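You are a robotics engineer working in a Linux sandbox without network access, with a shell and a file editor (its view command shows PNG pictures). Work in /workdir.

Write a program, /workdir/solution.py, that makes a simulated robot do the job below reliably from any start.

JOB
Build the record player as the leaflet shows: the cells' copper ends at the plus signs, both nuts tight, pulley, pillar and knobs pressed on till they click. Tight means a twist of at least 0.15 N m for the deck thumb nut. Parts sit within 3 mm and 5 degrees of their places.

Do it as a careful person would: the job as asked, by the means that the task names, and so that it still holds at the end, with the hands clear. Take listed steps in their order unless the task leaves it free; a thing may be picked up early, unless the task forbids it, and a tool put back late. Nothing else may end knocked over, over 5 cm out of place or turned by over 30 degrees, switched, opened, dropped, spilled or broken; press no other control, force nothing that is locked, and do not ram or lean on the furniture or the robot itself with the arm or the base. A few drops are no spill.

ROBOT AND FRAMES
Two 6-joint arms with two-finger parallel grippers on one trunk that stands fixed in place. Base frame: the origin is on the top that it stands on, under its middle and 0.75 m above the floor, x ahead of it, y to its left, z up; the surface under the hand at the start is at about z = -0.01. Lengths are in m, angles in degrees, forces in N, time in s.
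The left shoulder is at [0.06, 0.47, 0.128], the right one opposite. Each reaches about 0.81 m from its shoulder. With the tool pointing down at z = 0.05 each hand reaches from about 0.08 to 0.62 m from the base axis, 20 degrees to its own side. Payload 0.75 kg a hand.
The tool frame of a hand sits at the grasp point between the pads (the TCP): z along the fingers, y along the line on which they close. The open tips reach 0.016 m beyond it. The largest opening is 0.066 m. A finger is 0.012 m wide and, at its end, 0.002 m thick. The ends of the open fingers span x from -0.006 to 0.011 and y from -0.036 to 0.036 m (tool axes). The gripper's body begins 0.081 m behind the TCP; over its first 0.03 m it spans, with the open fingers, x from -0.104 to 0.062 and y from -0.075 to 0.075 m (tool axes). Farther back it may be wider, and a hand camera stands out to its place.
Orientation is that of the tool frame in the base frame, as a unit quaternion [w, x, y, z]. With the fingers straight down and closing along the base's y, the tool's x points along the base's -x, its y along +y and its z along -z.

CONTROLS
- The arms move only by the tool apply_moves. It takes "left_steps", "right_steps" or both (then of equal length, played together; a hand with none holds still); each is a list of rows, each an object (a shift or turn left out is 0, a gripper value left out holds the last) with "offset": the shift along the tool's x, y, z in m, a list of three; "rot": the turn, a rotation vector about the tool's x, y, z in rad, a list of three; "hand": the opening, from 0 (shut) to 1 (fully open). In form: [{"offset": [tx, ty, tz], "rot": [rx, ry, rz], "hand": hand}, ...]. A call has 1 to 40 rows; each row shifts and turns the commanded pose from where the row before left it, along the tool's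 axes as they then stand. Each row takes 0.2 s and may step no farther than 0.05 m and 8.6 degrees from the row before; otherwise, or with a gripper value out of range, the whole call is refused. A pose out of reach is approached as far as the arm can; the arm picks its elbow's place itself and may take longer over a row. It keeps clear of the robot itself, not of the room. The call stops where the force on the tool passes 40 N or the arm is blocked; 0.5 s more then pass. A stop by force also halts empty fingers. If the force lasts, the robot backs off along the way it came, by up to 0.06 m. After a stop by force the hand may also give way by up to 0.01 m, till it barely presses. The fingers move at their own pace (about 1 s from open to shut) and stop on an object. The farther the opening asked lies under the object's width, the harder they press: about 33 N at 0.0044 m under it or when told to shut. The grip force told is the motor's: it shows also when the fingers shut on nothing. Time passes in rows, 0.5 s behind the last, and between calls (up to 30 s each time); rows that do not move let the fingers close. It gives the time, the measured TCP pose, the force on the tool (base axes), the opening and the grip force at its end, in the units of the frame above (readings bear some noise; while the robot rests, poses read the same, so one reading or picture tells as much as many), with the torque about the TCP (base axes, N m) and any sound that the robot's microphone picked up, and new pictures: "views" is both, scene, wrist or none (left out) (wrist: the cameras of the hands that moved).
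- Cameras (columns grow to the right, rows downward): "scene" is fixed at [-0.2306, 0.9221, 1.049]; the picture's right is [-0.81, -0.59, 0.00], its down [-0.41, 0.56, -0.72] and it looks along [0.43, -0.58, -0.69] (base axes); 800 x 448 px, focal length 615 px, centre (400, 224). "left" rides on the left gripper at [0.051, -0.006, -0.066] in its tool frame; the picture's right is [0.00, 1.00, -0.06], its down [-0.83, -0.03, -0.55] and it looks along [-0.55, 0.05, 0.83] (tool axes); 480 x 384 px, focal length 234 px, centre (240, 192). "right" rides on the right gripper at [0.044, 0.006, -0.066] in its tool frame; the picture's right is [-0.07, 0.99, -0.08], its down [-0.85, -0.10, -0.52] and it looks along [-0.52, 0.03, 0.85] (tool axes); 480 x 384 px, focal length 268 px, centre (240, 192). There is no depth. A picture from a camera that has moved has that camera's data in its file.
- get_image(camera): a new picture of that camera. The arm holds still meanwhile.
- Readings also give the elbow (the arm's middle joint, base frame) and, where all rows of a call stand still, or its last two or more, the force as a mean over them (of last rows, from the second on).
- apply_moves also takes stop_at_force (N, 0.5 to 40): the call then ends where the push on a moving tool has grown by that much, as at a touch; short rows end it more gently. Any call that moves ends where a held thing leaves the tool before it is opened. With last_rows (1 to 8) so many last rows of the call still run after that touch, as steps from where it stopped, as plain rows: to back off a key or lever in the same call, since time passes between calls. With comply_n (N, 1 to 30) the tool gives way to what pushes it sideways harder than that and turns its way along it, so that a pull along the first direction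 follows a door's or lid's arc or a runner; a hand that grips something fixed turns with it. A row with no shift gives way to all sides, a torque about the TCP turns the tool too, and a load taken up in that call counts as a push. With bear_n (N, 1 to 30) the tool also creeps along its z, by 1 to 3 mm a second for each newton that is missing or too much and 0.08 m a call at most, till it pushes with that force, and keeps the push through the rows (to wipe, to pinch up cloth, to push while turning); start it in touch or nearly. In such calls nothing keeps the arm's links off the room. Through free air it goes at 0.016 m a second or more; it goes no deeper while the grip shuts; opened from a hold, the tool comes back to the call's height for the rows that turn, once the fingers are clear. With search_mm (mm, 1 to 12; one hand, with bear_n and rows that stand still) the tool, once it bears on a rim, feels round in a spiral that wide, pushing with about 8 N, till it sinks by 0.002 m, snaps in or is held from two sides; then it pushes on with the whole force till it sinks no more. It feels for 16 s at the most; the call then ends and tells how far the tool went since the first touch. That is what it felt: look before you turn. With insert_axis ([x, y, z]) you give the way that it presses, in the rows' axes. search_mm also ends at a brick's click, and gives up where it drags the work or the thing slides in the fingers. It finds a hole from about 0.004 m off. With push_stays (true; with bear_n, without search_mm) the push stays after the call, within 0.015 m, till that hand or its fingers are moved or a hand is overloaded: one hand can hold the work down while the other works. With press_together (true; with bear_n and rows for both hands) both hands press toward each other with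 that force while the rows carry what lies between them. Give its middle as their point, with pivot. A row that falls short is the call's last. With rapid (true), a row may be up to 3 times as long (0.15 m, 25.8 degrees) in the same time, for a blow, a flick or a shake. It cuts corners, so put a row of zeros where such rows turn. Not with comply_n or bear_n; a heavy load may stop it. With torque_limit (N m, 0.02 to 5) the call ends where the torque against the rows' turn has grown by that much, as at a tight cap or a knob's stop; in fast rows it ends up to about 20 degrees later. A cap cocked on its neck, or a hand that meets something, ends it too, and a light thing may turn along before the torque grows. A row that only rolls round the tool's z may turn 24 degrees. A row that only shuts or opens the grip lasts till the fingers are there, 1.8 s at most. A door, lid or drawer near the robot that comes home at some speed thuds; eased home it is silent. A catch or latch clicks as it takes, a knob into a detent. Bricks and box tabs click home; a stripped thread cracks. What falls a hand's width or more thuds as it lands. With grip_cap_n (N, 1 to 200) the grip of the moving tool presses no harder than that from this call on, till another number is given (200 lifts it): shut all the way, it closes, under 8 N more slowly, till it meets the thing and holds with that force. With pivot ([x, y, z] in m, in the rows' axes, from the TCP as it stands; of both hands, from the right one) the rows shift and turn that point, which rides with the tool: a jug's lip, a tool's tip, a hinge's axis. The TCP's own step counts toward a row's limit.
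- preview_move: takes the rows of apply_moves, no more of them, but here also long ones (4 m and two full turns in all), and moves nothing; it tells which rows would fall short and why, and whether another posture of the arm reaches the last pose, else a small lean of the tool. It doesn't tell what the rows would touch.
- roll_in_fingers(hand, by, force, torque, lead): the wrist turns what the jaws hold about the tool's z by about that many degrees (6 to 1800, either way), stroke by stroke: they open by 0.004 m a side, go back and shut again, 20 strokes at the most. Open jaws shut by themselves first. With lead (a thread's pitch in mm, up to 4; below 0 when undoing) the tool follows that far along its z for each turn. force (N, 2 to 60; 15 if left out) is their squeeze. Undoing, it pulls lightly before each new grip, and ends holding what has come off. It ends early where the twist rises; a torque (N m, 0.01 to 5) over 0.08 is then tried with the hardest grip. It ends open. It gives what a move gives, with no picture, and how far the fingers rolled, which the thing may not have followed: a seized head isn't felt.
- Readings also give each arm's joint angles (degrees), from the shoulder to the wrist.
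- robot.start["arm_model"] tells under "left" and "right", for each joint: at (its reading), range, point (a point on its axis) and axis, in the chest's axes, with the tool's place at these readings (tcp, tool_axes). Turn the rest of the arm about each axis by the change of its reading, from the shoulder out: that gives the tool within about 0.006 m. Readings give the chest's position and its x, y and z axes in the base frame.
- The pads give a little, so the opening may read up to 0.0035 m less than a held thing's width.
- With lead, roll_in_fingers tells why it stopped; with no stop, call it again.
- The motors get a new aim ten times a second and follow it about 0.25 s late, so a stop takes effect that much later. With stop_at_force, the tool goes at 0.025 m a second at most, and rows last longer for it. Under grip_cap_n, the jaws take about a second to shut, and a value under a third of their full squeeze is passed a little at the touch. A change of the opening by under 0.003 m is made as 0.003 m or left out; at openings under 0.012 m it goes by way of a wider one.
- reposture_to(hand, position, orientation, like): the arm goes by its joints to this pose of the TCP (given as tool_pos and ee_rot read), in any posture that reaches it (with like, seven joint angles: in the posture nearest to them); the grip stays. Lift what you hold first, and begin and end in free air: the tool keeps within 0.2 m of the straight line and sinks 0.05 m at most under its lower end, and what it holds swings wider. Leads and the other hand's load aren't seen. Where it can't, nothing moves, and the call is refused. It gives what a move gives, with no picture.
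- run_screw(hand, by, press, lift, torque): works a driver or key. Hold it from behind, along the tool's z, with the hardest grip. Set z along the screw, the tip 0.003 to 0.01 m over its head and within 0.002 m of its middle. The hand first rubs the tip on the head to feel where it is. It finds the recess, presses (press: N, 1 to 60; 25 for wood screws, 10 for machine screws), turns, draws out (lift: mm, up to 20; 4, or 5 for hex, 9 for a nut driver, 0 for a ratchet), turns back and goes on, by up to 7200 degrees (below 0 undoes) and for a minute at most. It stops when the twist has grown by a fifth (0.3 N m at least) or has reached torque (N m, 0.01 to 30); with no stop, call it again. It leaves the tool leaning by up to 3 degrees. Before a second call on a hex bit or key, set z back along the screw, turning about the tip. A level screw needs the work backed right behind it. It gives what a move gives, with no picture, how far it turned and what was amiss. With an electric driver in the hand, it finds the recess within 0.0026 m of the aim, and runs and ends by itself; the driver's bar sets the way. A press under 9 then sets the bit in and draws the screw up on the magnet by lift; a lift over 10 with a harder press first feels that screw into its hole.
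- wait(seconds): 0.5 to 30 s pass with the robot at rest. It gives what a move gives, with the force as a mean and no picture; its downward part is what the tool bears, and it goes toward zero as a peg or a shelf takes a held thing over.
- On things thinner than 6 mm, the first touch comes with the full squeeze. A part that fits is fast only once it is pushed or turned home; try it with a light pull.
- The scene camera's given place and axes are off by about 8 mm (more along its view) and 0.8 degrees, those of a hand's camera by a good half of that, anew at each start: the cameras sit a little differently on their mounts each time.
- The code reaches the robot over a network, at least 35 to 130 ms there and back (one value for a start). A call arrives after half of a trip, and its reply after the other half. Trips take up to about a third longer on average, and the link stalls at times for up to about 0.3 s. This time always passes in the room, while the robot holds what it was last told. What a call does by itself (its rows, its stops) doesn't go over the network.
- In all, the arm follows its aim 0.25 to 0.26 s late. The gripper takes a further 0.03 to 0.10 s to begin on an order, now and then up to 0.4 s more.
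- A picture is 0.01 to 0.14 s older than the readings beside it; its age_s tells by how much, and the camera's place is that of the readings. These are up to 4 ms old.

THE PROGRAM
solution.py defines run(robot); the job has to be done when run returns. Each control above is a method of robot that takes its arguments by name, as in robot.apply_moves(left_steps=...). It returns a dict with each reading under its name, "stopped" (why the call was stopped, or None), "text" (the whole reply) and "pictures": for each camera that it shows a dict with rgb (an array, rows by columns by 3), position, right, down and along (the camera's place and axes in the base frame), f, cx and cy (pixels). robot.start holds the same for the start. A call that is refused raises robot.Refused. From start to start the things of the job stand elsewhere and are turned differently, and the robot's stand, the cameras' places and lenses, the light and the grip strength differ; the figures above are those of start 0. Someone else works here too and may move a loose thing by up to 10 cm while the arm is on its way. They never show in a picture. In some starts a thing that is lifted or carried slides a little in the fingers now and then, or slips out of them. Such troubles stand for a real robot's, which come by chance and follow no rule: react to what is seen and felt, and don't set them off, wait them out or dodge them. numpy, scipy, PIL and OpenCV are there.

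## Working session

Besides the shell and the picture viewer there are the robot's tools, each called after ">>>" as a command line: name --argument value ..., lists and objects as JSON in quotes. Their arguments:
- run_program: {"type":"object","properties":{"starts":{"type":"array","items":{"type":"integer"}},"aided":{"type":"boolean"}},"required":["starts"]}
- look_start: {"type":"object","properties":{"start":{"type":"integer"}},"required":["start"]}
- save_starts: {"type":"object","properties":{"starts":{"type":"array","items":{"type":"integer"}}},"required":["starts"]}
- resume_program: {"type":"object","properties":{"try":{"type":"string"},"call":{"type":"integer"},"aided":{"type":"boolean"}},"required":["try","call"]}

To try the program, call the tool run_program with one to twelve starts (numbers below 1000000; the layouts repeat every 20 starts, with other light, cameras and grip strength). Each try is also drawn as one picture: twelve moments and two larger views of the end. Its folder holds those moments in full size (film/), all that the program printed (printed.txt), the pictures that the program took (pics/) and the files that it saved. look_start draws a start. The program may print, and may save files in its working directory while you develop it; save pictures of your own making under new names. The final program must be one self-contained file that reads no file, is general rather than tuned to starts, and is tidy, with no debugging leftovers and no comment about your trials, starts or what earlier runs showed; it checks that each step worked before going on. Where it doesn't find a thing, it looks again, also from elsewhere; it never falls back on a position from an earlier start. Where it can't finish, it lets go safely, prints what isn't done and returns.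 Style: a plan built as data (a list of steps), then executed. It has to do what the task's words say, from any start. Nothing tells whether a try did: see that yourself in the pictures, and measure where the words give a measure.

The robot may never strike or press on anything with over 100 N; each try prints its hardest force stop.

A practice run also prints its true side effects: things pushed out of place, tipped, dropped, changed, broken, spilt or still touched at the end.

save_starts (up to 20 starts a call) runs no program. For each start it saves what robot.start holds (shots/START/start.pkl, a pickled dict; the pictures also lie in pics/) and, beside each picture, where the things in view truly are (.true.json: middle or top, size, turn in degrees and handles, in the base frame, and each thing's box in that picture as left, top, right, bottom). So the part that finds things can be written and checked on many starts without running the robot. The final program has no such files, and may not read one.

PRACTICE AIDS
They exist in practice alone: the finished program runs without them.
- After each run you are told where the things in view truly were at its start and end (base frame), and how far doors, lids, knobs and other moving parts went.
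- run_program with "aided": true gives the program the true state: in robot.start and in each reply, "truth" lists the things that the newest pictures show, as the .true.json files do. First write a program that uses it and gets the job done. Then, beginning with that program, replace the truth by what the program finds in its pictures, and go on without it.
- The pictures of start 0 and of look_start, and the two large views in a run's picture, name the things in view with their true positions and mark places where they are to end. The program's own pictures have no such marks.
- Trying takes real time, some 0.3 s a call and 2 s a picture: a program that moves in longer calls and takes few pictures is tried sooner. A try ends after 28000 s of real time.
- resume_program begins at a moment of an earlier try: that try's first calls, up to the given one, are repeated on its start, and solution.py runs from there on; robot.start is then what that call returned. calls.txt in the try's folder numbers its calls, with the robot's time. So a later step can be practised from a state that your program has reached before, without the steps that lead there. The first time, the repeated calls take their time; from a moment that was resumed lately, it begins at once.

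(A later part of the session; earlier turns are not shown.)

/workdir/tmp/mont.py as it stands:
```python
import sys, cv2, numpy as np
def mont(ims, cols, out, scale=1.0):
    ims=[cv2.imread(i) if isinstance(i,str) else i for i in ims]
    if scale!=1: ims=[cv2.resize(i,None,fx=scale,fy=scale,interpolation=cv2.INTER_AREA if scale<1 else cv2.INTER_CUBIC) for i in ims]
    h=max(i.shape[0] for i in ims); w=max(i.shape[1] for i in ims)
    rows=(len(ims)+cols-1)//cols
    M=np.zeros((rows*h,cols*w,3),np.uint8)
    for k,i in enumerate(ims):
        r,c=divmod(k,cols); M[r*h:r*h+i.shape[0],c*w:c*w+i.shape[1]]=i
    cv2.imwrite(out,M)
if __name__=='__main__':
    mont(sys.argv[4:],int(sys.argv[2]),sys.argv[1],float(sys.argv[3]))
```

View /workdir/tmp/a.png

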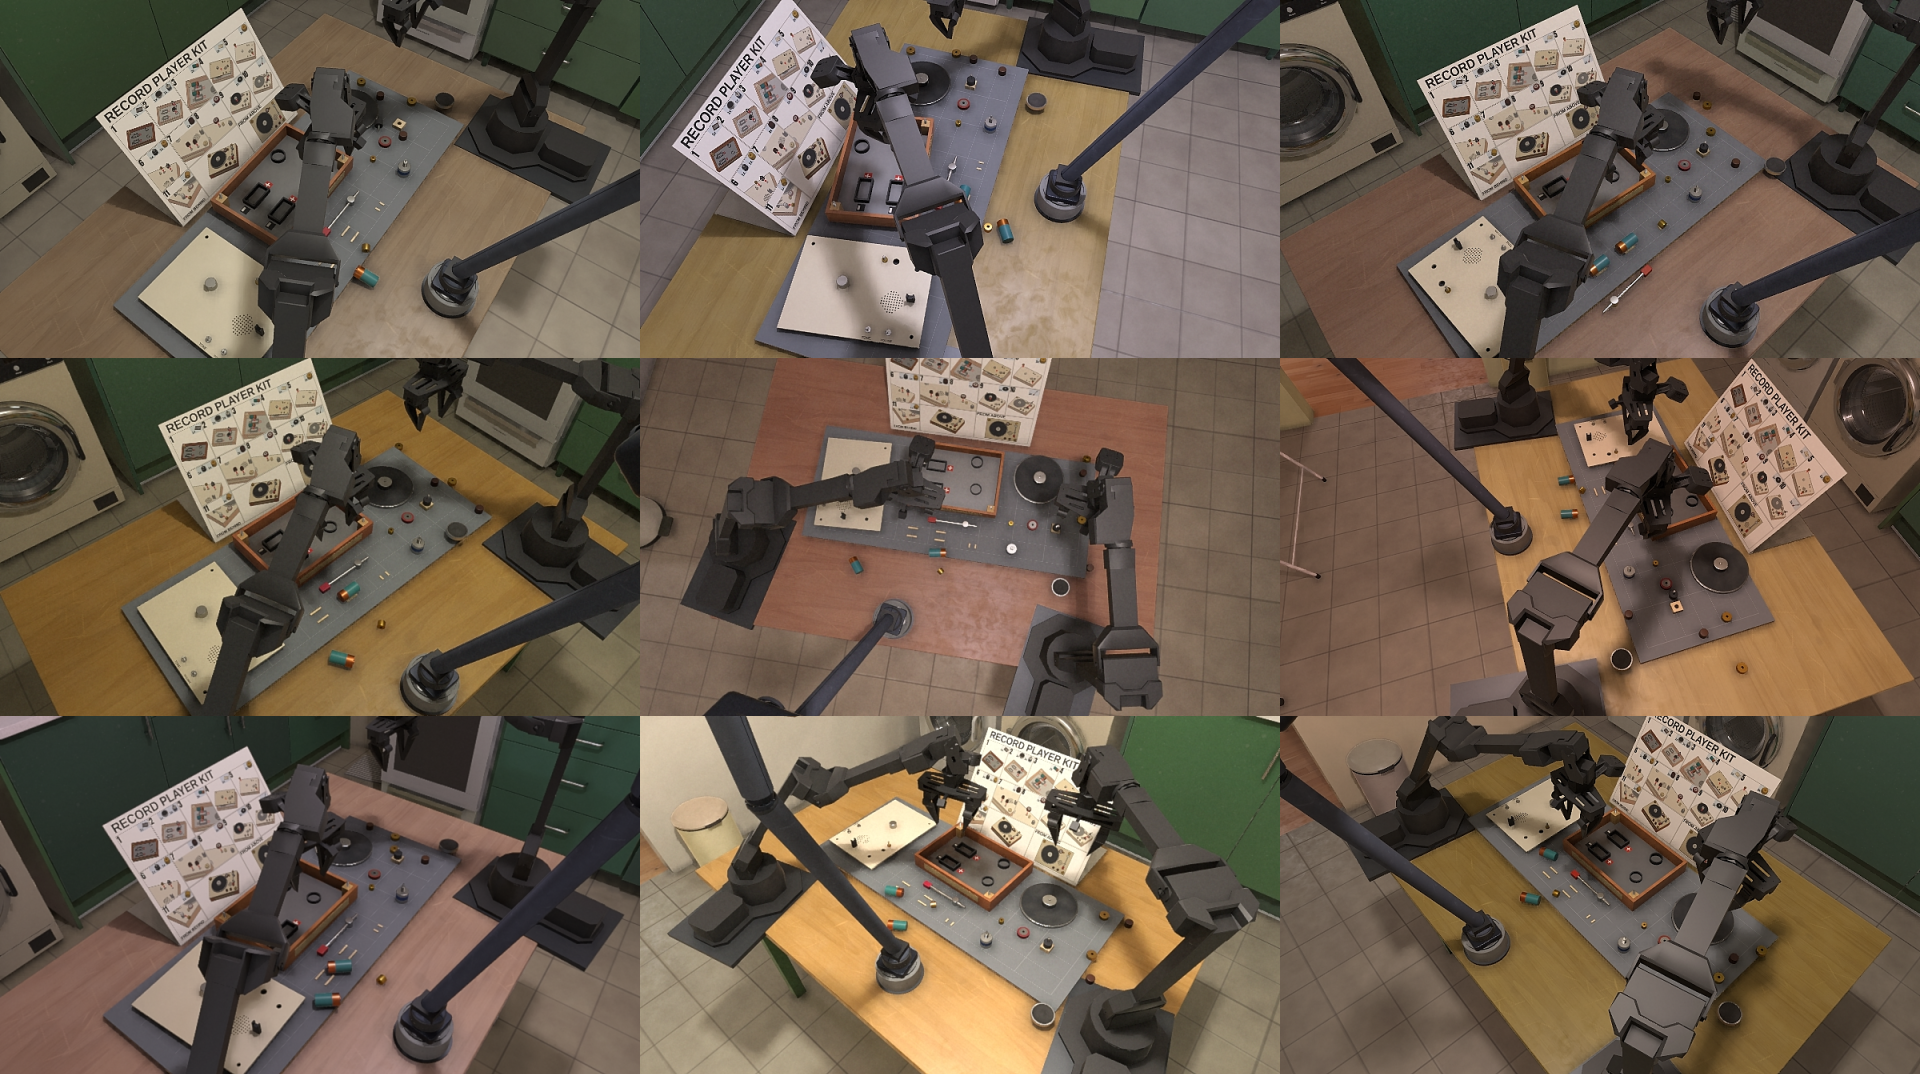

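```bash
cd /workdir; python3 - <<'E'
import json,pickle,collections
R=collections.defaultdict(list)
for s in range(20):
    seen={}
    for c in ['scene','left','right']:
        for t in json.load(open(f'shots/{s}/pics/000_{c}.true.json'))['things']:
            seen[(t['name'],tuple(t['centre']))]=t
    for t in seen.values(): R[t['name']].append((s,t))
for n in ['turntable motor', 'small loudspeaker', 'idler wheel', 'turntable platter', 'deck thumb nut', 'motor pulley', 'push-on control cap']:
    print(n)
    print('; '.join(f"{s}:{int(t['centre'][0]*1000)},{int(t['centre'][1]*1000)},{int(t['foot_top_z'][0]*1000)}"+(f" T{t['tilt']}" if t['tilt'] else '') for s,t in R[n]))
print(R['grey project board'])
E
```

```text
turntable motor
0:237,-114,2; 1:148,-153,2; 2:224,-203,9; 3:188,-149,7; 4:236,-163,9; 5:249,-221,4; 6:286,-246,11; 7:283,-175,3; 8:246,-261,9; 9:153,-147,10; 10:253,-208,5; 11:200,-139,3; 12:232,-179,7; 13:264,-248,11; 14:98,-107,5; 15:240,-186,3; 16:181,-135,6; 17:255,-230,8; 18:279,-212,7; 19:245,-171,6
small loudspeaker
0:200,-255,2; 1:135,-229,2; 2:252,-465,-3; 3:95,-253,-5; 4:169,-372,-2; 5:219,-322,4; 6:230,-406,0; 7:222,-380,-8; 8:274,-505,-3; 9:33,-327,-1; 10:330,-472,-7; 11:125,-217,-9 T3; 12:196,-301,7; 13:285,-497,-1; 14:88,-190,5; 15:228,-298,3; 16:66,-267,-6; 17:329,-410,8; 18:294,-457,-24 T57; 19:176,-363,-6
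idler wheel
0:316,-173,2; 1:215,-222,2; 2:307,-257,9; 3:268,-205,7; 4:316,-216,9; 5:332,-273,4; 6:374,-283,11; 7:368,-216,3; 8:349,-286,9; 9:219,-216,10; 10:340,-255,5; 11:267,-225,3; 12:310,-234,7; 13:481,-370,11; 14:166,-181,5; 15:323,-238,3; 16:254,-202,6; 17:344,-275,8; 18:387,-224,7; 19:499,-356,6
turntable platter
0:448,-184,2; 1:321,-241,2; 2:439,-295,9; 3:388,-246,7; 4:438,-259,9; 5:448,-303,4; 6:510,-260,11; 7:511,-194,3; 8:479,-316,9; 9:333,-243,10; 10:461,-261,5; 11:398,-208,3; 12:455,-248,7; 13:483,-263,11; 14:271,-211,5; 15:453,-251,3; 16:363,-221,6; 17:472,-244,8; 18:507,-253,7; 19:473,-226,6
deck thumb nut
0:404,-327,2; 0:462,-323,2; 1:282,-368,2; 1:316,-377,2; 2:470,-402,9; 2:321,-416,9; 3:328,-370,7; 3:448,-350,7; 4:347,-348,9; 4:424,-426,-2; 5:355,-465,-8; 5:546,-454,-8; 6:433,-410,11; 6:618,-376,-3 T33; 7:484,-326,3; 7:482,-442,-8; 8:406,-446,9; 8:373,-399,9; 9:226,-382,10; 9:357,-380,10; 10:374,-399,5; 10:506,-411,5; 11:315,-397,-8; 11:455,-362,3; 12:377,-381,7; 12:425,-433,-4; 13:464,-431,11; 13:595,-381,11; 14:171,-289,5; 14:294,-348,5; 15:363,-379,3; 15:479,-353,3; 16:339,-381,6; 16:374,-354,6; 17:404,-424,8; 17:450,-426,8; 18:421,-358,7; 18:510,-374,7; 19:360,-373,6; 19:532,-363,6
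motor pulley
0:315,-109,2; 1:224,-161,2; 2:303,-193,9; 3:265,-143,7; 4:312,-155,9; 5:326,-210,4; 6:358,-223,11; 7:356,-156,3; 8:323,-242,9; 9:229,-155,10; 10:330,-192,5; 11:279,-140,3; 13:339,-223,11; 14:177,-117,5; 15:318,-175,3; 16:260,-138,6; 17:332,-212,8; 18:356,-193,7; 19:324,-158,6
push-on control cap
0:246,-331,2; 0:342,-356,-10; 1:91,-354,2; 1:215,-372,2; 2:280,-298,9; 2:400,-386,9; 3:197,-336,7; 3:279,-359,7; 4:238,-312,9; 4:468,-432,-2; 5:238,-432,4; 5:375,-416,4; 6:311,-473,0; 6:569,-376,11; 7:260,-279,3; 7:419,-354,3; 8:489,-437,9; 8:288,-417,9; 9:169,-395,-1; 9:368,-441,-1; 10:438,-385,5; 11:150,-353,3; 11:273,-338,3; 12:263,-418,-7 T90; 12:331,-417,-4; 13:276,-385,11; 13:447,-396,11; 14:35,-207,5; 14:200,-381,-7; 15:158,-372,-9; 15:328,-426,-9; 16:178,-376,-6; 16:428,-423,-6; 17:170,-345,-4; 17:555,-376,8; 18:217,-372,-5; 18:473,-432,-8 T90; 19:302,-427,-6; 19:501,-404,-6
[(10, {'name': 'grey project board', 'centre': [0.365, -0.002, 0.005], 'size': [0.846, 0.354, 0.024], 'yaw': -86.0, 'tilt': 0, 'foot_top_z': [-0.007, 0.017], 'box': [138, 0, 404, 192]}), (12, {'name': 'grey project board', 'centre': [0.362, 0.004, 0.007], 'size': [0.809, 0.339, 0.023], 'yaw': -92.0, 'tilt': 0, 'foot_top_z': [-0.004, 0.019], 'box': [115, 0, 406, 188]})]
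```

```bash
cd /workdir; cat > xlib.py <<'E'
import numpy as np, pickle, time
from scipy.spatial.transform import Rotation as Rot
def qR(q): return Rot.from_quat([q[1],q[2],q[3],q[0]]).as_matrix()
def Rq(R): q=Rot.from_matrix(R).as_quat(); return [float(q[3]),float(q[0]),float(q[1]),float(q[2])]
def rv(R): return Rot.from_matrix(R).as_rotvec()
def Rv(v): return Rot.from_rotvec(v).as_matrix()
def Rz(a): return Rv([0,0,np.radians(a)])
def Ry(a): return Rv([0,np.radians(a),0])
def Rx(a): return Rv([np.radians(a),0,0])
DOWN=np.diag([-1.,1,-1])
def ori(yaw=0,pitch=0): return Rz(yaw)@Ry(-pitch)@DOWN
class X:
    def __init__(s,robot):
        s.r=robot; s.last=robot.start; s.log=[]
        s.cmd={h:s.pose(h) for h in('left','right')}
    def pose(s,h): return np.array(s.last[h+'_tool_pos']),qR(s.last[h+'_ee_rot'])
    def rows(s,h,p,R,step=0.04,ang=8):
        p0,R0=s.cmd[h]; w=rv(R0.T@R)
        n=int(max(1,np.ceil(np.linalg.norm(p-p0)/step),np.ceil(np.degrees(np.linalg.norm(w))/ang)))
        out=[]
        for i in range(n):
            Ri=R0@Rv(w*i/n)
            out.append(dict(offset=(Ri.T@(p-p0)/n).tolist(),rot=(w/n).tolist()))
        return out
    def go(s,h,p,R=None,hand=None,step=0.04,still=0,**k):
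        p=np.array(p,float); R=s.cmd[h][1] if R is None else R
        rows=s.rows(h,p,R,step)+[{} for _ in range(still)]
        if hand is not None: rows[0]['hand']=hand
        while rows:
            s.last=s.r.apply_moves(**{h+'_steps':rows[:40]},**k); rows=rows[40:]
        s.cmd[h]=(p,R)
        pm,Rm=s.pose(h)
        print(h,'t',s.last['t'],'cmd',p.round(4),'err mm',((pm-p)*1000).round(1),'deg',np.degrees(rv(Rm@R.T)).round(2),'F',s.last[h+'_ft_force'],'w',s.last[h+'_grip_width'],s.last['stopped'] or '')
        return s.last
    def pic(s,c,tag=''):
        r=s.r.get_image(camera=c); s.log.append((tag,c,r,dict((k,v) for k,v in s.last.items() if k!='pictures'))); return r
    def save(s): pickle.dump(s.log,open('log.pkl','wb'))
E
cat > body.py <<'E'
def run(robot):
    import os
    x=X(robot)
    print(robot.start.keys())
    for i in range(2): x.go('left',x.cmd['left'][0])
    print(x.last['text'])
    r=x.pic('left'); print(r.keys(), r['text'], r.get('truth'))
    x.go('right',[0.25,-0.35,0.25])
    for p,pit in [((0.42,0.08,0.25),30),((0.52,0.16,0.25),35),((0.52,0.07,0.25),35),((0.52,-0.02,0.25),35),((0.50,-0.02,0.17),35),((0.50,0.07,0.17),35),((0.50,0.16,0.17),35),((0.50,0.16,0.12),15),((0.50,0.07,0.12),15),((0.50,-0.02,0.12),15)]:
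        x.go('left',p,ori(0,pit),still=1); x.pic('left')
    x.go('left',[0.3,0.3,0.25],ori())
    x.pic('scene')
    x.save()
E
cat xlib.py body.py > solution.py
```

```text
(no output)
```

>>> run_program --starts '[0]' --aided true

```text
start 0: the program ran to its end; ended at 20 s after 26 calls; force stops 0; side effects: none; picture: runs/003_start0/film.png
truly, at the start (base frame, m): record player case middle [0.435, 0.076, 0.033], turned -90.0 degrees; turntable motor middle [0.237, -0.114, 0.028], turned -93.0 degrees; small loudspeaker middle [0.2, -0.255, 0.016], turned -124.0 degrees; baby cell middle [0.301, 0.166, 0.014], turned -93.0 degrees; baby cell middle [0.259, 0.093, 0.014], turned 87.0 degrees; deck plate middle [0.397, 0.37, 0.026], turned 167.0 degrees; idler wheel middle [0.316, -0.173, 0.007], turned -93.0 degrees; turntable platter middle [0.448, -0.184, 0.014], turned 166.0 degrees; tone arm middle [0.151, 0.172, -0.001], turned -128.0 degrees; counterweight middle [0.222, 0.283, 0.01], turned 93.0 degrees; deck thumb nut middle [0.404, -0.327, 0.008], turned 165.0 degrees; deck thumb nut middle [0.462, -0.323, 0.008], turned 124.0 degrees; motor pulley middle [0.315, -0.109, 0.008], turned -93.0 degrees; tone arm pillar middle [0.335, -0.225, 0.013], turned -171.0 degrees; push-on control cap middle [0.246, -0.331, 0.01], turned -50.0 degrees; push-on control cap middle [0.342, -0.356, -0.002], turned -175.0 degrees
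truly, at the end (base frame, m): record player case middle [0.435, 0.076, 0.033], turned -90.0 degrees; turntable motor middle [0.237, -0.114, 0.028], turned -93.0 degrees; small loudspeaker middle [0.2, -0.255, 0.016], turned -124.0 degrees; baby cell middle [0.259, 0.093, 0.014], turned 87.0 degrees; deck plate middle [0.397, 0.37, 0.026], turned 167.0 degrees; idler wheel middle [0.316, -0.173, 0.007], turned -93.0 degrees; turntable platter middle [0.448, -0.184, 0.014], turned 166.0 degrees; counterweight middle [0.222, 0.283, 0.01], turned 93.0 degrees; deck thumb nut middle [0.404, -0.327, 0.008], turned 165.0 degrees; deck thumb nut middle [0.462, -0.323, 0.008], turned 124.0 degrees; motor pulley middle [0.315, -0.109, 0.008], turned -93.0 degrees; tone arm pillar middle [0.335, -0.225, 0.013], turned -171.0 degrees; push-on control cap middle [0.246, -0.331, 0.01], turned -50.0 degrees; push-on control cap middle [0.342, -0.356, -0.002], turned -175.0 degrees; grey project board middle [0.374, 0.071, 0.002], turned -93.0 degrees
ne arm', 'centre': [0.151, 0.172, -0.001], 'size': [0.017, 0.144, 0.017], 'yaw': -128.0, 'tilt': 90, 'foot_top_z': [-0.011, 0.008]}, {'name': 'counterweight', 'centre': [0.222, 0.283, 0.01], 'size': [0.017, 0.014, 0.017], 'yaw': 93.0, 'tilt': 23, 'foot_top_z': [-0.001, 0.022]}, {'name': 'deck thumb nut', 'centre': [0.404, -0.327, 0.008], 'size': [0.024, 0.024, 0.012], 'yaw': 165.0, 'tilt': 0, 'foot_top_z': [0.002, 0.014]}, {'name': 'deck thumb nut', 'centre': [0.462, -0.323, 0.008], 'size': [0.024, 0.024, 0.012], 'yaw': 124.0, 'tilt': 0, 'foot_top_z': [0.002, 0.014]}, {'name': 'motor pulley', 'centre': [0.315, -0.109, 0.008], 'size': [0.014, 0.014, 0.012], 'yaw': -93.0, 'tilt': 0, 'foot_top_z': [0.002, 0.014]}, {'name': 'tone arm pillar',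 'centre': [0.335, -0.225, 0.013], 'size': [0.021, 0.021, 0.039], 'yaw': -171.0, 'tilt': 90, 'foot_top_z': [0.001, 0.024]}, {'name': 'push-on control cap', 'centre': [0.246, -0.331, 0.01], 'size': [0.021, 0.021, 0.016], 'yaw': -50.0, 'tilt': 0, 'foot_top_z': [0.002, 0.018]}, {'name': 'push-on control cap', 'centre': [0.342, -0.356, -0.002], 'size': [0.021, 0.021, 0.016], 'yaw': -175.0, 'tilt': 0, 'foot_top_z': [-0.01, 0.006]}]
right t 3.1 cmd [ 0.25 -0.35  0.25] err mm [1.8 2.5 0.2] deg [ 0.57 -0.57 -0.12] F [3.2, 4.0, 2.6] w 0.066 
left t 4.7 cmd [0.42 0.08 0.25] err mm [-1.   4.1  0.2] deg [0.19 0.57 0.17] F [-5.7, 10.1, -4.3] w 0.066 
left t 6.3 cmd [0.52 0.16 0.25] err mm [ 0.7 -0.7 -6.7] deg [-0.18  0.81  0.18] F [5.6, -5.6, 2.9] w 0.066 
left t 7.8 cmd [0.52 0.07 0.25] err mm [ 0.7 -0.2 -0.5] deg [-0.29  0.56  0.15] F [-9.1, 10.7, -4.7] w 0.066 
left t 8.6 cmd [ 0.52 -0.02  0.25] err mm [ 1.5 85.6 -0.3] deg [-0.32  0.45  0.26] F [-3.3, 5.9, -0.6] w 0.066 
left t 10.2 cmd [ 0.5  -0.02  0.17] err mm [  2.   84.1 -11.1] deg [ 0.62  1.06 -0.05] F [10.1, -11.5, 2.0] w 0.066 
left t 11.6 cmd [0.5  0.07 0.17] err mm [-0.5 83.6 -8.1] deg [0.07 0.92 0.14] F [6.9, -7.6, 0.0] w 0.066 
left t 13.0 cmd [0.5  0.16 0.17] err mm [-1.5 81.9 -6.2] deg [-0.29  0.81  0.15] F [6.7, -6.1, 0.9] w 0.066 
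left t 14.5 cmd [0.5  0.16 0.12] err mm [-4.9 82.8 -0.9] deg [-0.44  0.41 -0.17] F [-8.2, 4.6, -2.4] w 0.066 
left t 15.9 cmd [0.5  0.07 0.12] err mm [-3.5 86.1 -1.7] deg [-0.33  0.52 -0.16] F [-8.9, 6.9, -1.8] w 0.066 
left t 17.3 cmd [ 0.5  -0.02  0.12] err mm [-1.6 84.6 -1.9] deg [-0.08  0.52 -0.24] F [-11.3, 12.3, -4.3] w 0.066 
left t 19.9 cmd [0.3  0.3  0.25] err mm [ 2.3 84.  -0.9] deg [-0.69 -0.11 -0.11] F [4.9, -1.6, 2.9] w 0.066
```

```bash
cd /workdir; ls -R runs/003_start0 | head -70 | tr '\n' ' '; cut -c1-420 runs/003_start0/printed.txt | head -30; cut -c1-200 runs/003_start0/calls.txt | head -16; python3 - <<'E'
import pickle
L=pickle.load(open('runs/003_start0/log.pkl','rb'))
print(L[4][3]['text'])
E
```

```text
runs/003_start0: calls.txt film film.png log.pkl pics printed.txt solution.py  runs/003_start0/film: 00_0s.png 01_0s.png 02_6s.png 03_6s.png 04_12s.png 05_12s.png 06_17s.png 07_17s.png 08_20s.png 09_20s.png 10_20s.png 11_20s.png  runs/003_start0/pics: 000_left.json 000_left.png 000_right.json 000_right.png 000_scene.json 000_scene.png 003_left.json 003_left.png 006_left.json 006_left.png 009_left.json 009_left.png 011_left.json 011_left.png 013_left.json 013_left.png 015_left.json 015_left.png 018_left.json 018_left.png 020_left.json 020_left.png 022_left.json 022_left.png 024_left.json 024_left.png 027_left.json 027_left.png 029_scene.json 029_scene.png dict_keys(['stopped', 'text', 't', 'left_tool_pos', 'left_ee_rot', 'left_ft_force', 'left_ft_torque', 'left_grip_width', 'left_grip_force', 'left_joint angles', 'left_elbow', 'right_tool_pos', 'right_ee_rot', 'right_ft_force', 'right_ft_torque', 'right_grip_width', 'right_grip_force', 'right_joint angles', 'right_elbow', 'chest position', 'chest axes', 'truth', 'pictures', 'arm_model'])
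left t 0.8 cmd [0.336  0.1053 0.2205] err mm [ 0.1 -0.1  0. ] deg [0. 0. 0.] F [2.0, -2.8, 1.4] w 0.066 
left t 1.5 cmd [0.336  0.1053 0.2205] err mm [ 0.1 -0.1  0. ] deg [0. 0. 0.] F [1.8, -1.9, 1.4] w 0.066 
t: 1.5
left_tool_pos: [0.3361, 0.1052, 0.2205]
left_ee_rot: [-0.008, 0.003, 1.0, 0.009]
left_ft_force: [1.8, -1.9, 1.4]
left_mean force: [2.15, -2.66, 1.68]
left_ft_torque: [0.11, 0.06, 0.02]
left_grip_width: 0.066
left_grip_force: 0.0
left_joint angles: [52.8, 21.2, 0.0, 62.4, 0.1, 97.8, 52.4]
left_elbow: [0.1588, 0.3389, 0.3859]
right_tool_pos: [0.3666, -0.1991, 0.2216]
right_ee_rot: [-0.008, -0.002, 1.0, -0.006]
right_ft_force: [1.9, 1.4, 0.5]
right_mean force: [1.99, 1.59, 1.44]
right_ft_torque: [-0.04, 0.14, 0.05]
right_grip_width: 0.066
right_grip_force: 0.1
right_joint angles: [41.4, 10.5, 0.0, 77.8, 0.0, 92.9, 41.1]
right_elbow: [0.1451, -0.395, 0.4121]
left joints allow a turn about the tool's z of: [220.0, -120.0]
chest position: [-0.0, 0.0002, 0.1282]
chest axes: [[1.0, 0.0, 0.0], [0.0, 1.0, 0.0], [0.0, 0.0, 1.0]]
dict_keys(['stopped', 'text', 'taken', 'truth', 'pictures']) taken [{'name': 'record player case', 'centre': [0.435, 0.076, 0.033], 'size': [0.272, 0.194, 0.061], 'yaw': -90.0, 'tilt': 0, 'foot_top_z': [0.002, 0.063]}, {'name': 'turntable motor', 'centre': [0.237, -0.114, 0.028], 'size': [0.029, 0.029, 0.051], 'yaw': -93.0, 'tilt': 0, 'foot_top_z': [0.002, 0.053]}, {'name': 'small loudspeaker', 'centre': [0.2, -0.255
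right t 3.1 cmd [ 0.25 -0.35  0.25] err mm [1.8 2.5 0.2] deg [ 0.57 -0.57 -0.12] F [3.2, 4.0, 2.6] w 0.066 
left t 4.7 cmd [0.42 0.08 0.25] err mm [-1.   4.1  0.2] deg [0.19 0.57 0.17] F [-5.7, 10.1, -4.3] w 0.066 
left t 6.3 cmd [0.52 0.16 0.25] err mm [ 0.7 -0.7 -6.7] deg [-0.18  0.81  0.18] F [5.6, -5.6, 2.9] w 0.066 
left t 7.8 cmd [0.52 0.07 0.25] err mm [ 0.7 -0.2 -0.5] deg [-0.29  0.56  0.15] F [-9.1, 10.7, -4.7] w 0.066 
1 0.8 s apply_moves
2 1.5 s apply_moves
3 1.6 s get_image
4 3.1 s apply_moves
5 4.7 s apply_moves
6 4.8 s get_image
7 6.3 s apply_moves
8 6.4 s get_image
9 7.8 s apply_moves
10 7.8 s get_image
11 8.6 s apply_moves
12 8.7 s get_image
13 10.2 s apply_moves
14 10.2 s get_image
15 11.6 s apply_moves
16 11.7 s get_image
t: 8.6
left_tool_pos: [0.5215, 0.0656, 0.2497]
left_ee_rot: [0.297, -0.003, 0.955, -0.002]
left_ft_force: [-3.3, 5.9, -0.6]
left_ft_torque: [-0.19, -0.03, 0.01]
left_grip_width: 0.066
left_grip_force: 0.1
left_joint angles: [49.2, 48.7, 0.0, 15.0, -25.3, 91.9, 43.1]
left_elbow: [0.233, 0.27, 0.2809]
left hand out of reach, approached as far as the arm can: row 1 (row 1: the arm is stretched; short by 0.025 m and 0.0 degrees)
right_tool_pos: [0.2509, -0.3482, 0.2499]
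right_ee_rot: [-0.005, -0.003, 1.0, -0.003]
right_ft_force: [4.1, 3.1, 2.5]
right_ft_torque: [0.1, -0.08, -0.07]
right_grip_width: 0.066
right_grip_force: 0.0
right_joint angles: [32.5, -24.5, 0.0, 109.9, 0.1, 95.3, 32.2]
right_elbow: [0.001, -0.5079, 0.426]
left joints allow a turn about the tool's z of: [220.0, -130.0]
chest position: [-0.0, 0.0002, 0.1282]
chest axes: [[1.0, 0.0, 0.0], [0.0, 1.0, 0.0], [0.0, 0.0, 1.0]]
```

View /workdir/runs/003_start0/film.png

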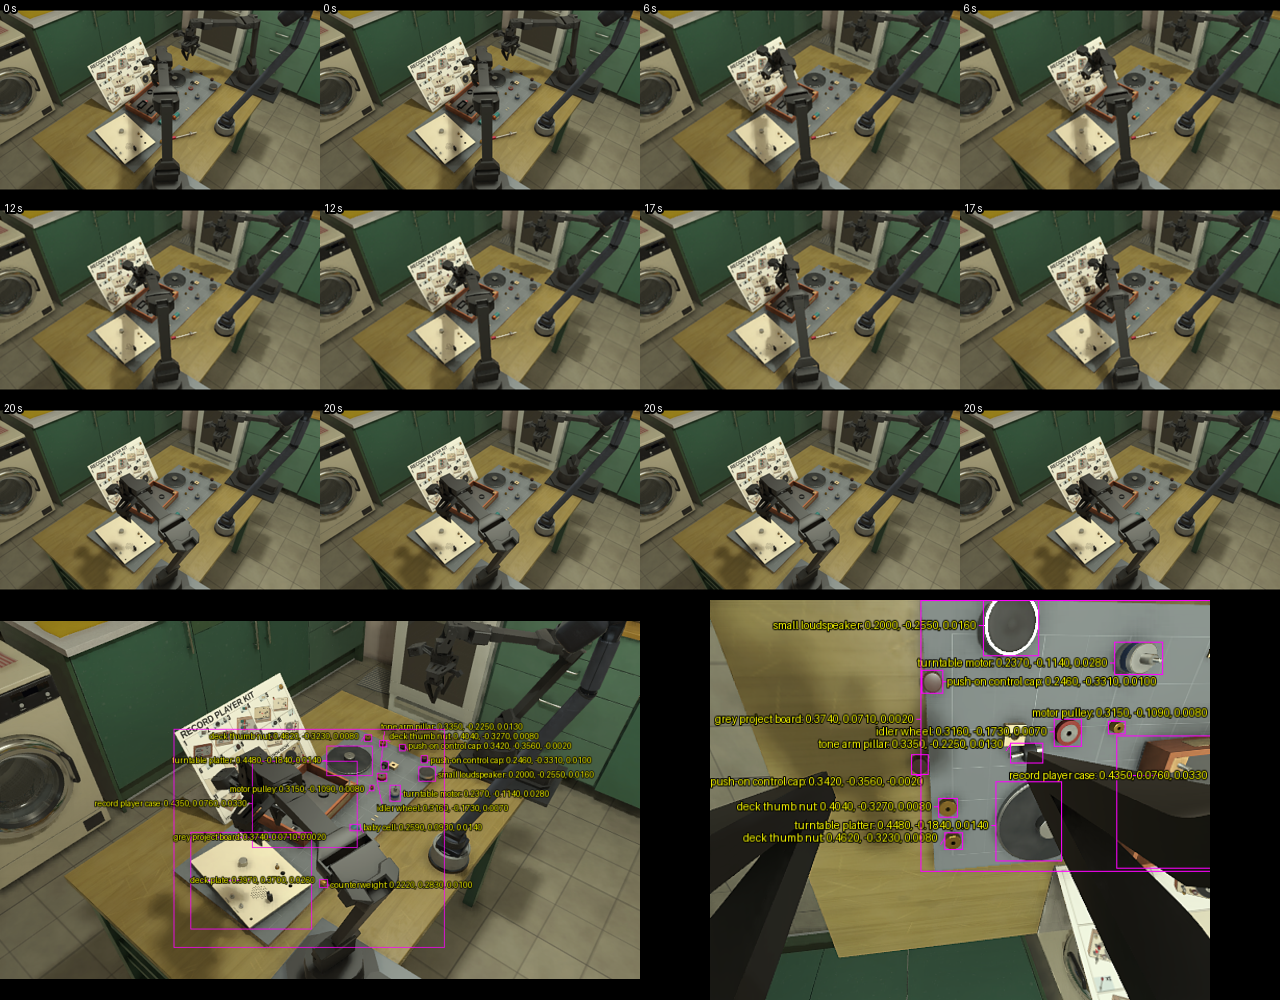

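```bash
cd /workdir; python3 - <<'E'
import cv2,sys
sys.path.insert(0,'tmp')
from mont import mont
ims=[cv2.rotate(cv2.imread(f'runs/003_start0/pics/{i:03d}_left.png'),cv2.ROTATE_180) for i in (6,9,11,15,18,27)]
mont(ims,3,'tmp/a.png',1.35)
E
```

```text
(no output)
```

View /workdir/tmp/a.png

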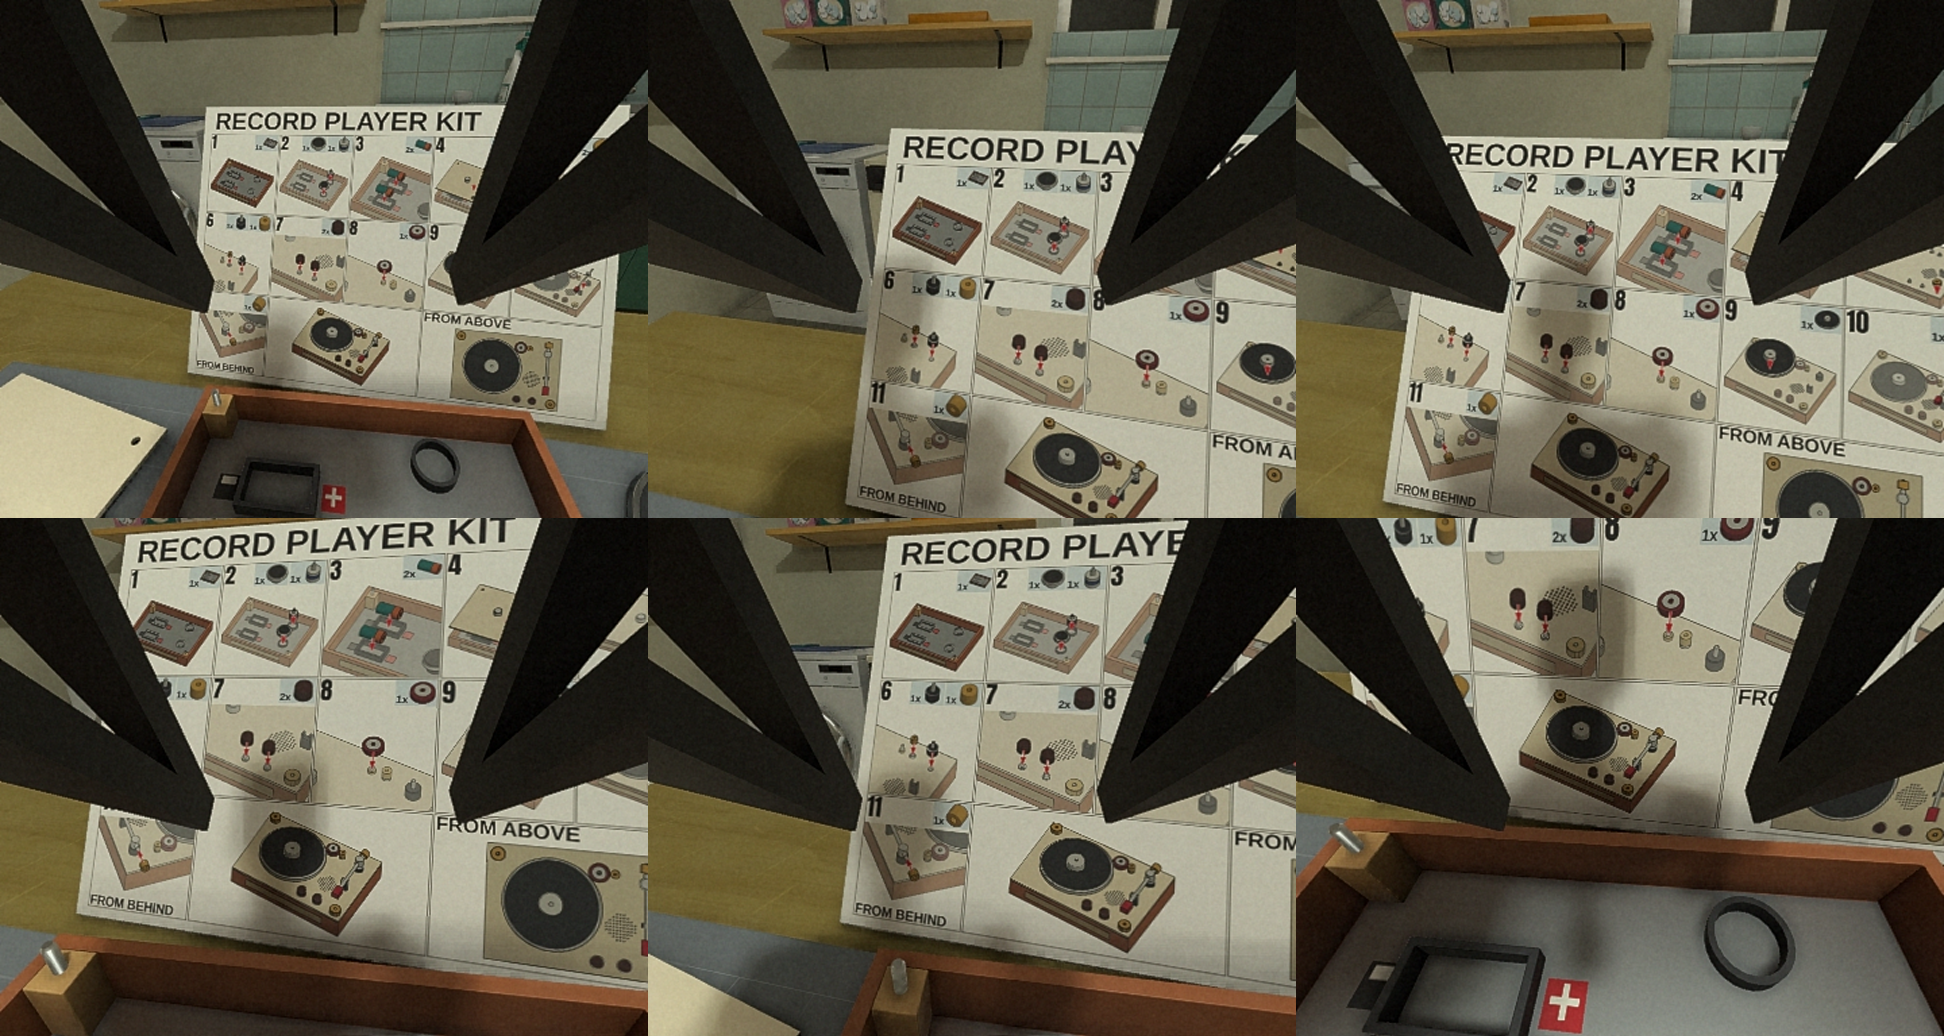

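```bash
cd /workdir; cat >> xlib.py <<'E'
SH={'left':np.array([0.06,0.47,0.128]),'right':np.array([0.06,-0.47,0.128])}
SG={'left':np.array([-1,1,1,-1,1,-1.]),'right':np.ones(6)}
L1=np.hypot(0.3,0.05955); A1=np.arctan2(0.05955,0.3); L2=0.3; L3=0.19975
def rz(a): c,s=np.cos(a),np.sin(a); return np.array([[c,-s,0],[s,c,0],[0,0,1.]])
def ry(a): c,s=np.cos(a),np.sin(a); return np.array([[c,0,s],[0,1,0],[-s,0,c]])
def fk(h,q):
    R1=rz(q[0]); e=SH[h]+R1@ry(q[1]+A1)[:,2]*L1
    R3=R1@ry(q[1]+q[2]); w=e+R3[:,2]*L2
    R=R3@rz(q[3])@ry(q[4])@rz(q[5])
    return w+R[:,2]*L3,R
def ik(h,p,R):
    w=p-R[:,2]*L3-SH[h]; d=np.linalg.norm(w); q1=np.arctan2(w[1],w[0])
    if d>0.602: return None
    b=np.arccos(np.clip((d*d-L1*L1-L2*L2)/(2*L1*L2),-1,1))
    a=np.arctan2(np.hypot(w[0],w[1]),w[2])-np.arctan2(L2*np.sin(b),L1+L2*np.cos(b))
    q2=a-A1; q3=b+A1
    M=(rz(q1)@ry(q2+q3)).T@R
    return np.array([q1,q2,q3,np.arctan2(M[1,2],M[0,2]),np.arccos(np.clip(M[2,2],-1,1)),np.arctan2(M[2,1],-M[2,0])])
def joints(r,h): return np.radians(np.delete(r[h+'_joint angles'],2))*SG[h]
E
python3 - <<'E'
from xlib import *
import pickle
for s in range(0,20,3):
    d=pickle.load(open(f'shots/{s}/start.pkl','rb'))
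    for h in('left','right'):
        m=d['arm_model'][h]; P=np.array(m['point'])
        q=np.radians(np.delete(m['at'],2))*SG[h]
        p,R=fk(h,q); Rm=qR(d[h+'_ee_rot']); pm=np.array(d[h+'_tool_pos'])
        c=d['pictures'][h]
        print(s,h[0],P[1],np.linalg.norm(P[3]-P[1]).round(4),np.linalg.norm(P[5]-P[3]).round(4),np.linalg.norm(m['tcp']-P[5]).round(4),((p-pm)*1000).round(1),np.degrees(rv(R@Rm.T)).round(1),'cam',(R.T@(c['position']-pm)*1000).round(1),(R.T@c['along']).round(2))
E
```

```text
0 l [0.06 0.47 0.  ] 0.3059 0.3 0.1998 [-0.   0.3 -0.1] [-0.   0.  -0.1] cam [ 51.8  -5.3 -65.8] [-0.55  0.05  0.83]
0 r [ 0.06 -0.47  0.  ] 0.3059 0.3 0.1998 [-0.2 -0.  -0.1] [ 0. -0.  0.] cam [ 44.9   5.2 -65.8] [-0.52  0.03  0.85]
3 l [0.06 0.47 0.  ] 0.3059 0.2999 0.1998 [-0.1  0.  -0.1] [-0.1  0.  -0. ] cam [ 55.1  -6.7 -69.4] [-0.54  0.08  0.84]
3 r [ 0.06 -0.47  0.  ] 0.3059 0.3001 0.1997 [ 0.2  0.1 -0. ] [-0.1  0.1  0. ] cam [ 52.1   8.6 -67.7] [-0.57 -0.04  0.82]
6 l [0.06 0.47 0.  ] 0.3059 0.3 0.1998 [-0.  -0.  -0.1] [ 0.1  0.1 -0. ] cam [ 56.2  -3.3 -68.8] [-0.59 -0.03  0.81]
6 r [ 0.06 -0.47  0.  ] 0.3058 0.3 0.1997 [-0.1  0.1 -0. ] [0.1 0.  0.1] cam [ 55.3   0.6 -67.3] [-0.6   0.03  0.8 ]
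9 l [0.06 0.47 0.  ] 0.3059 0.3001 0.1998 [-0.1 -0.1  0.1] [ 0.   0.  -0.1] cam [ 56.5  -7.3 -69.8] [-0.6   0.01  0.8 ]
9 r [ 0.06 -0.47  0.  ] 0.3059 0.3 0.1998 [-0.1  0.1  0.1] [-0.  -0.   0.1] cam [ 48.1   0.3 -70.5] [-0.63 -0.09  0.77]
12 l [0.06 0.47 0.  ] 0.3059 0.3 0.1998 [-0.  0. -0.] [-0.1  0.  -0.1] cam [ 56.1  -0.3 -71.1] [-0.59  0.1   0.8 ]
12 r [ 0.06 -0.47  0.  ] 0.3059 0.3 0.1997 [-0.3 -0.1 -0.2] [-0.   0.1  0. ] cam [ 47.4   1.8 -67.3] [-0.6 -0.1  0.8]
15 l [0.06 0.47 0.  ] 0.3059 0.3001 0.1998 [-0.1 -0.  -0.1] [-0.  0. -0.] cam [ 53.5  -7.8 -65.6] [-0.56  0.04  0.83]
15 r [ 0.06 -0.47  0.  ] 0.3059 0.3 0.1997 [-0.3 -0.1 -0.1] [ 0.  -0.   0.1] cam [ 51.5   7.8 -68.1] [-0.55 -0.06  0.83]
18 l [0.06 0.47 0.  ] 0.3059 0.3 0.1998 [0.1 0.3 0. ] [-0.1 -0.   0.1] cam [ 55.9  -2.4 -71.3] [-0.58  0.1   0.81]
18 r [ 0.06 -0.47  0.  ] 0.3059 0.3 0.1997 [-0.   0.1 -0. ] [0.1 0.  0. ] cam [ 44.8   8.2 -65.6] [-0.6  -0.04  0.8 ]
```

```bash
cd /workdir; cat > body.py <<'E'
def az(h,p): return np.degrees(np.arctan2(p[1]-SH[h][1],p[0]-SH[h][0]))
def run(robot):
    x=X(robot); T=robot.start['truth']; t0=time.time()
    def go(h,p,R,**k):
        if ik(h,np.array(p),R) is None: print('unreach',p); return False
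        x.go(h,p,R,**k); return True
    import io,contextlib
    with contextlib.redirect_stdout(open('out.txt','w')):
        go('left',[0.25,0.25,0.25],ori(-50)); go('right',[0.25,-0.25,0.25],ori(50))
        go('right',[0.25,-0.08,0.18],ori(90)); go('left',[0.25,0.09,0.30],ori(-90,55)); x.pic('left','grip')
        go('right',[0.25,-0.08,0.18],ori(0)); x.pic('left','grip')
        go('right',[0.25,-0.08,0.18],ori(-80)); x.pic('left','grip')
        go('right',[0.25,-0.08,0.18],ori(0)); go('right',[0.25,-0.03,0.24],ori(0),hand=0.3,still=4); x.pic('left','grip')
        go('right',[0.25,-0.03,0.24],ori(90)); x.pic('left','grip')
        go('left',[0.25,0.25,0.25],ori(-50)); go('right',[0.25,-0.25,0.25],ori(50),hand=1)
        for t in T:
            c=np.array(t['centre']); h='left' if c[1]>0 else 'right'
            if t['name'] in('record player case','deck plate','grey project board'): continue
            top=t['foot_top_z'][1]; a=az(h,c)
            go(h,[c[0],c[1],0.16],ori(a))
            go(h,[c[0],c[1],top+0.03],ori(a),still=1); x.pic(h,t['name'])
            u=np.array([np.cos(np.radians(a)),np.sin(np.radians(a)),0])
            go(h,np.array([c[0],c[1],top+0.035])-0.0*u,ori(a,25),still=1); x.pic(h,t['name'])
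            go(h,[c[0],c[1],0.16],ori(a))
        go('right',[0.25,-0.3,0.2],ori(50))
        for t in T:
            if t['name'] in('record player case','deck plate'):
                for u,v in[(0,0),(-.09,-.05),(-.09,.05),(0,.05),(.09,.05),(.09,-.05),(0,-.05)]:
                    c=np.array(t['centre'])+Rz(t['yaw'])@[u,v,0]; c[2]=0.2 if (u,v)==(0,0) else t['foot_top_z'][1]+0.04
                    for lean in(0,10,20,30):
                        if go('left',c,ori(az('left',c),lean),still=1): x.pic('left',t['name']); break
                go('left',[0.3,0.25,0.2],ori(-50))
    x.save(); print(time.time()-t0,len(x.log))
E
cat xlib.py body.py > solution.py
```

```text
(no output)
```

>>> run_program --starts '[1]' --aided true

```text
start 1: the program ran to its end; ended at 136 s after 131 calls; force stops 0; side effects: none; picture: runs/004_start1/film.png
truly, at the start (base frame, m): record player case middle [0.36, -0.003, 0.032], turned -101.0 degrees; turntable motor middle [0.148, -0.153, 0.027], turned -103.0 degrees; small loudspeaker middle [0.135, -0.229, 0.015], turned -103.0 degrees; baby cell middle [0.136, 0.177, 0.003], turned -40.0 degrees; baby cell middle [0.128, 0.102, 0.003], turned 74.0 degrees; deck plate middle [0.377, 0.273, 0.026], turned 168.0 degrees; idler wheel middle [0.215, -0.222, 0.007], turned -103.0 degrees; turntable platter middle [0.321, -0.241, 0.014], turned 120.0 degrees; tone arm middle [0.238, 0.007, 0.011], turned 167.0 degrees; counterweight middle [0.32, 0.167, 0.011], turned 167.0 degrees; deck thumb nut middle [0.282, -0.368, 0.008], turned 71.0 degrees; deck thumb nut middle [0.316, -0.377, 0.008], turned -98.0 degrees; motor pulley middle [0.224, -0.161, 0.008], turned -103.0 degrees; tone arm pillar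 middle [0.224, -0.289, 0.021], turned -172.0 degrees; push-on control cap middle [0.091, -0.354, 0.01], turned -34.0 degrees; push-on control cap middle [0.215, -0.372, 0.01], turned -97.0 degrees
truly, at the end (base frame, m): record player case middle [0.36, -0.003, 0.032], turned -101.0 degrees; turntable motor middle [0.148, -0.153, 0.027], turned -103.0 degrees; small loudspeaker middle [0.135, -0.229, 0.015], turned -103.0 degrees; baby cell middle [0.136, 0.177, 0.003], turned -40.0 degrees; baby cell middle [0.128, 0.102, 0.003], turned 74.0 degrees; deck plate middle [0.377, 0.273, 0.026], turned 168.0 degrees; idler wheel middle [0.215, -0.222, 0.007], turned -103.0 degrees; turntable platter middle [0.321, -0.241, 0.014], turned 120.0 degrees; tone arm middle [0.238, 0.007, 0.011], turned 167.0 degrees; counterweight middle [0.317, 0.168, 0.01], turned 167.0 degrees; deck thumb nut middle [0.282, -0.368, 0.008], turned 71.0 degrees; deck thumb nut middle [0.316, -0.377, 0.008], turned -98.0 degrees; motor pulley middle [0.224, -0.161, 0.008], turned -103.0 degrees; tone arm pillar middle [0.224, -0.289, 0.021], turned -172.0 degrees; push-on control cap middle [0.091, -0.354, 0.01], turned -34.0 degrees; push-on control cap middle [0.215, -0.372, 0.01], turned -97.0 degrees
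159.9408700466156 47
```

```bash
cd /workdir; python3 - <<'E'
import cv2,sys,pickle,glob
sys.path.insert(0,'tmp')
from mont import mont
d=sorted(glob.glob('runs/*_start1'))[-1]
L=pickle.load(open(d+'/log.pkl','rb'))
print([(i,l[0][-8:]) for i,l in enumerate(L)])
im=lambda l:l[2]['pictures'][l[1]]['rgb'][::-1,::-1,::-1].copy()
mont([im(l) for l in L[:5]],3,'tmp/a.png',1.2)
E
```

```text
[(0, 'grip'), (1, 'grip'), (2, 'grip'), (3, 'grip'), (4, 'grip'), (5, 'le motor'), (6, 'le motor'), (7, 'dspeaker'), (8, 'dspeaker'), (9, 'aby cell'), (10, 'aby cell'), (11, 'aby cell'), (12, 'aby cell'), (13, 'er wheel'), (14, 'er wheel'), (15, ' platter'), (16, ' platter'), (17, 'tone arm'), (18, 'tone arm'), (19, 'erweight'), (20, 'erweight'), (21, 'humb nut'), (22, 'humb nut'), (23, 'humb nut'), (24, 'humb nut'), (25, 'r pulley'), (26, 'r pulley'), (27, 'm pillar'), (28, 'm pillar'), (29, 'trol cap'), (30, 'trol cap'), (31, 'trol cap'), (32, 'trol cap'), (33, 'yer case'), (34, 'yer case'), (35, 'yer case'), (36, 'yer case'), (37, 'yer case'), (38, 'yer case'), (39, 'yer case'), (40, 'ck plate'), (41, 'ck plate'), (42, 'ck plate'), (43, 'ck plate'), (44, 'ck plate'), (45, 'ck plate'), (46, 'ck plate')]
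```

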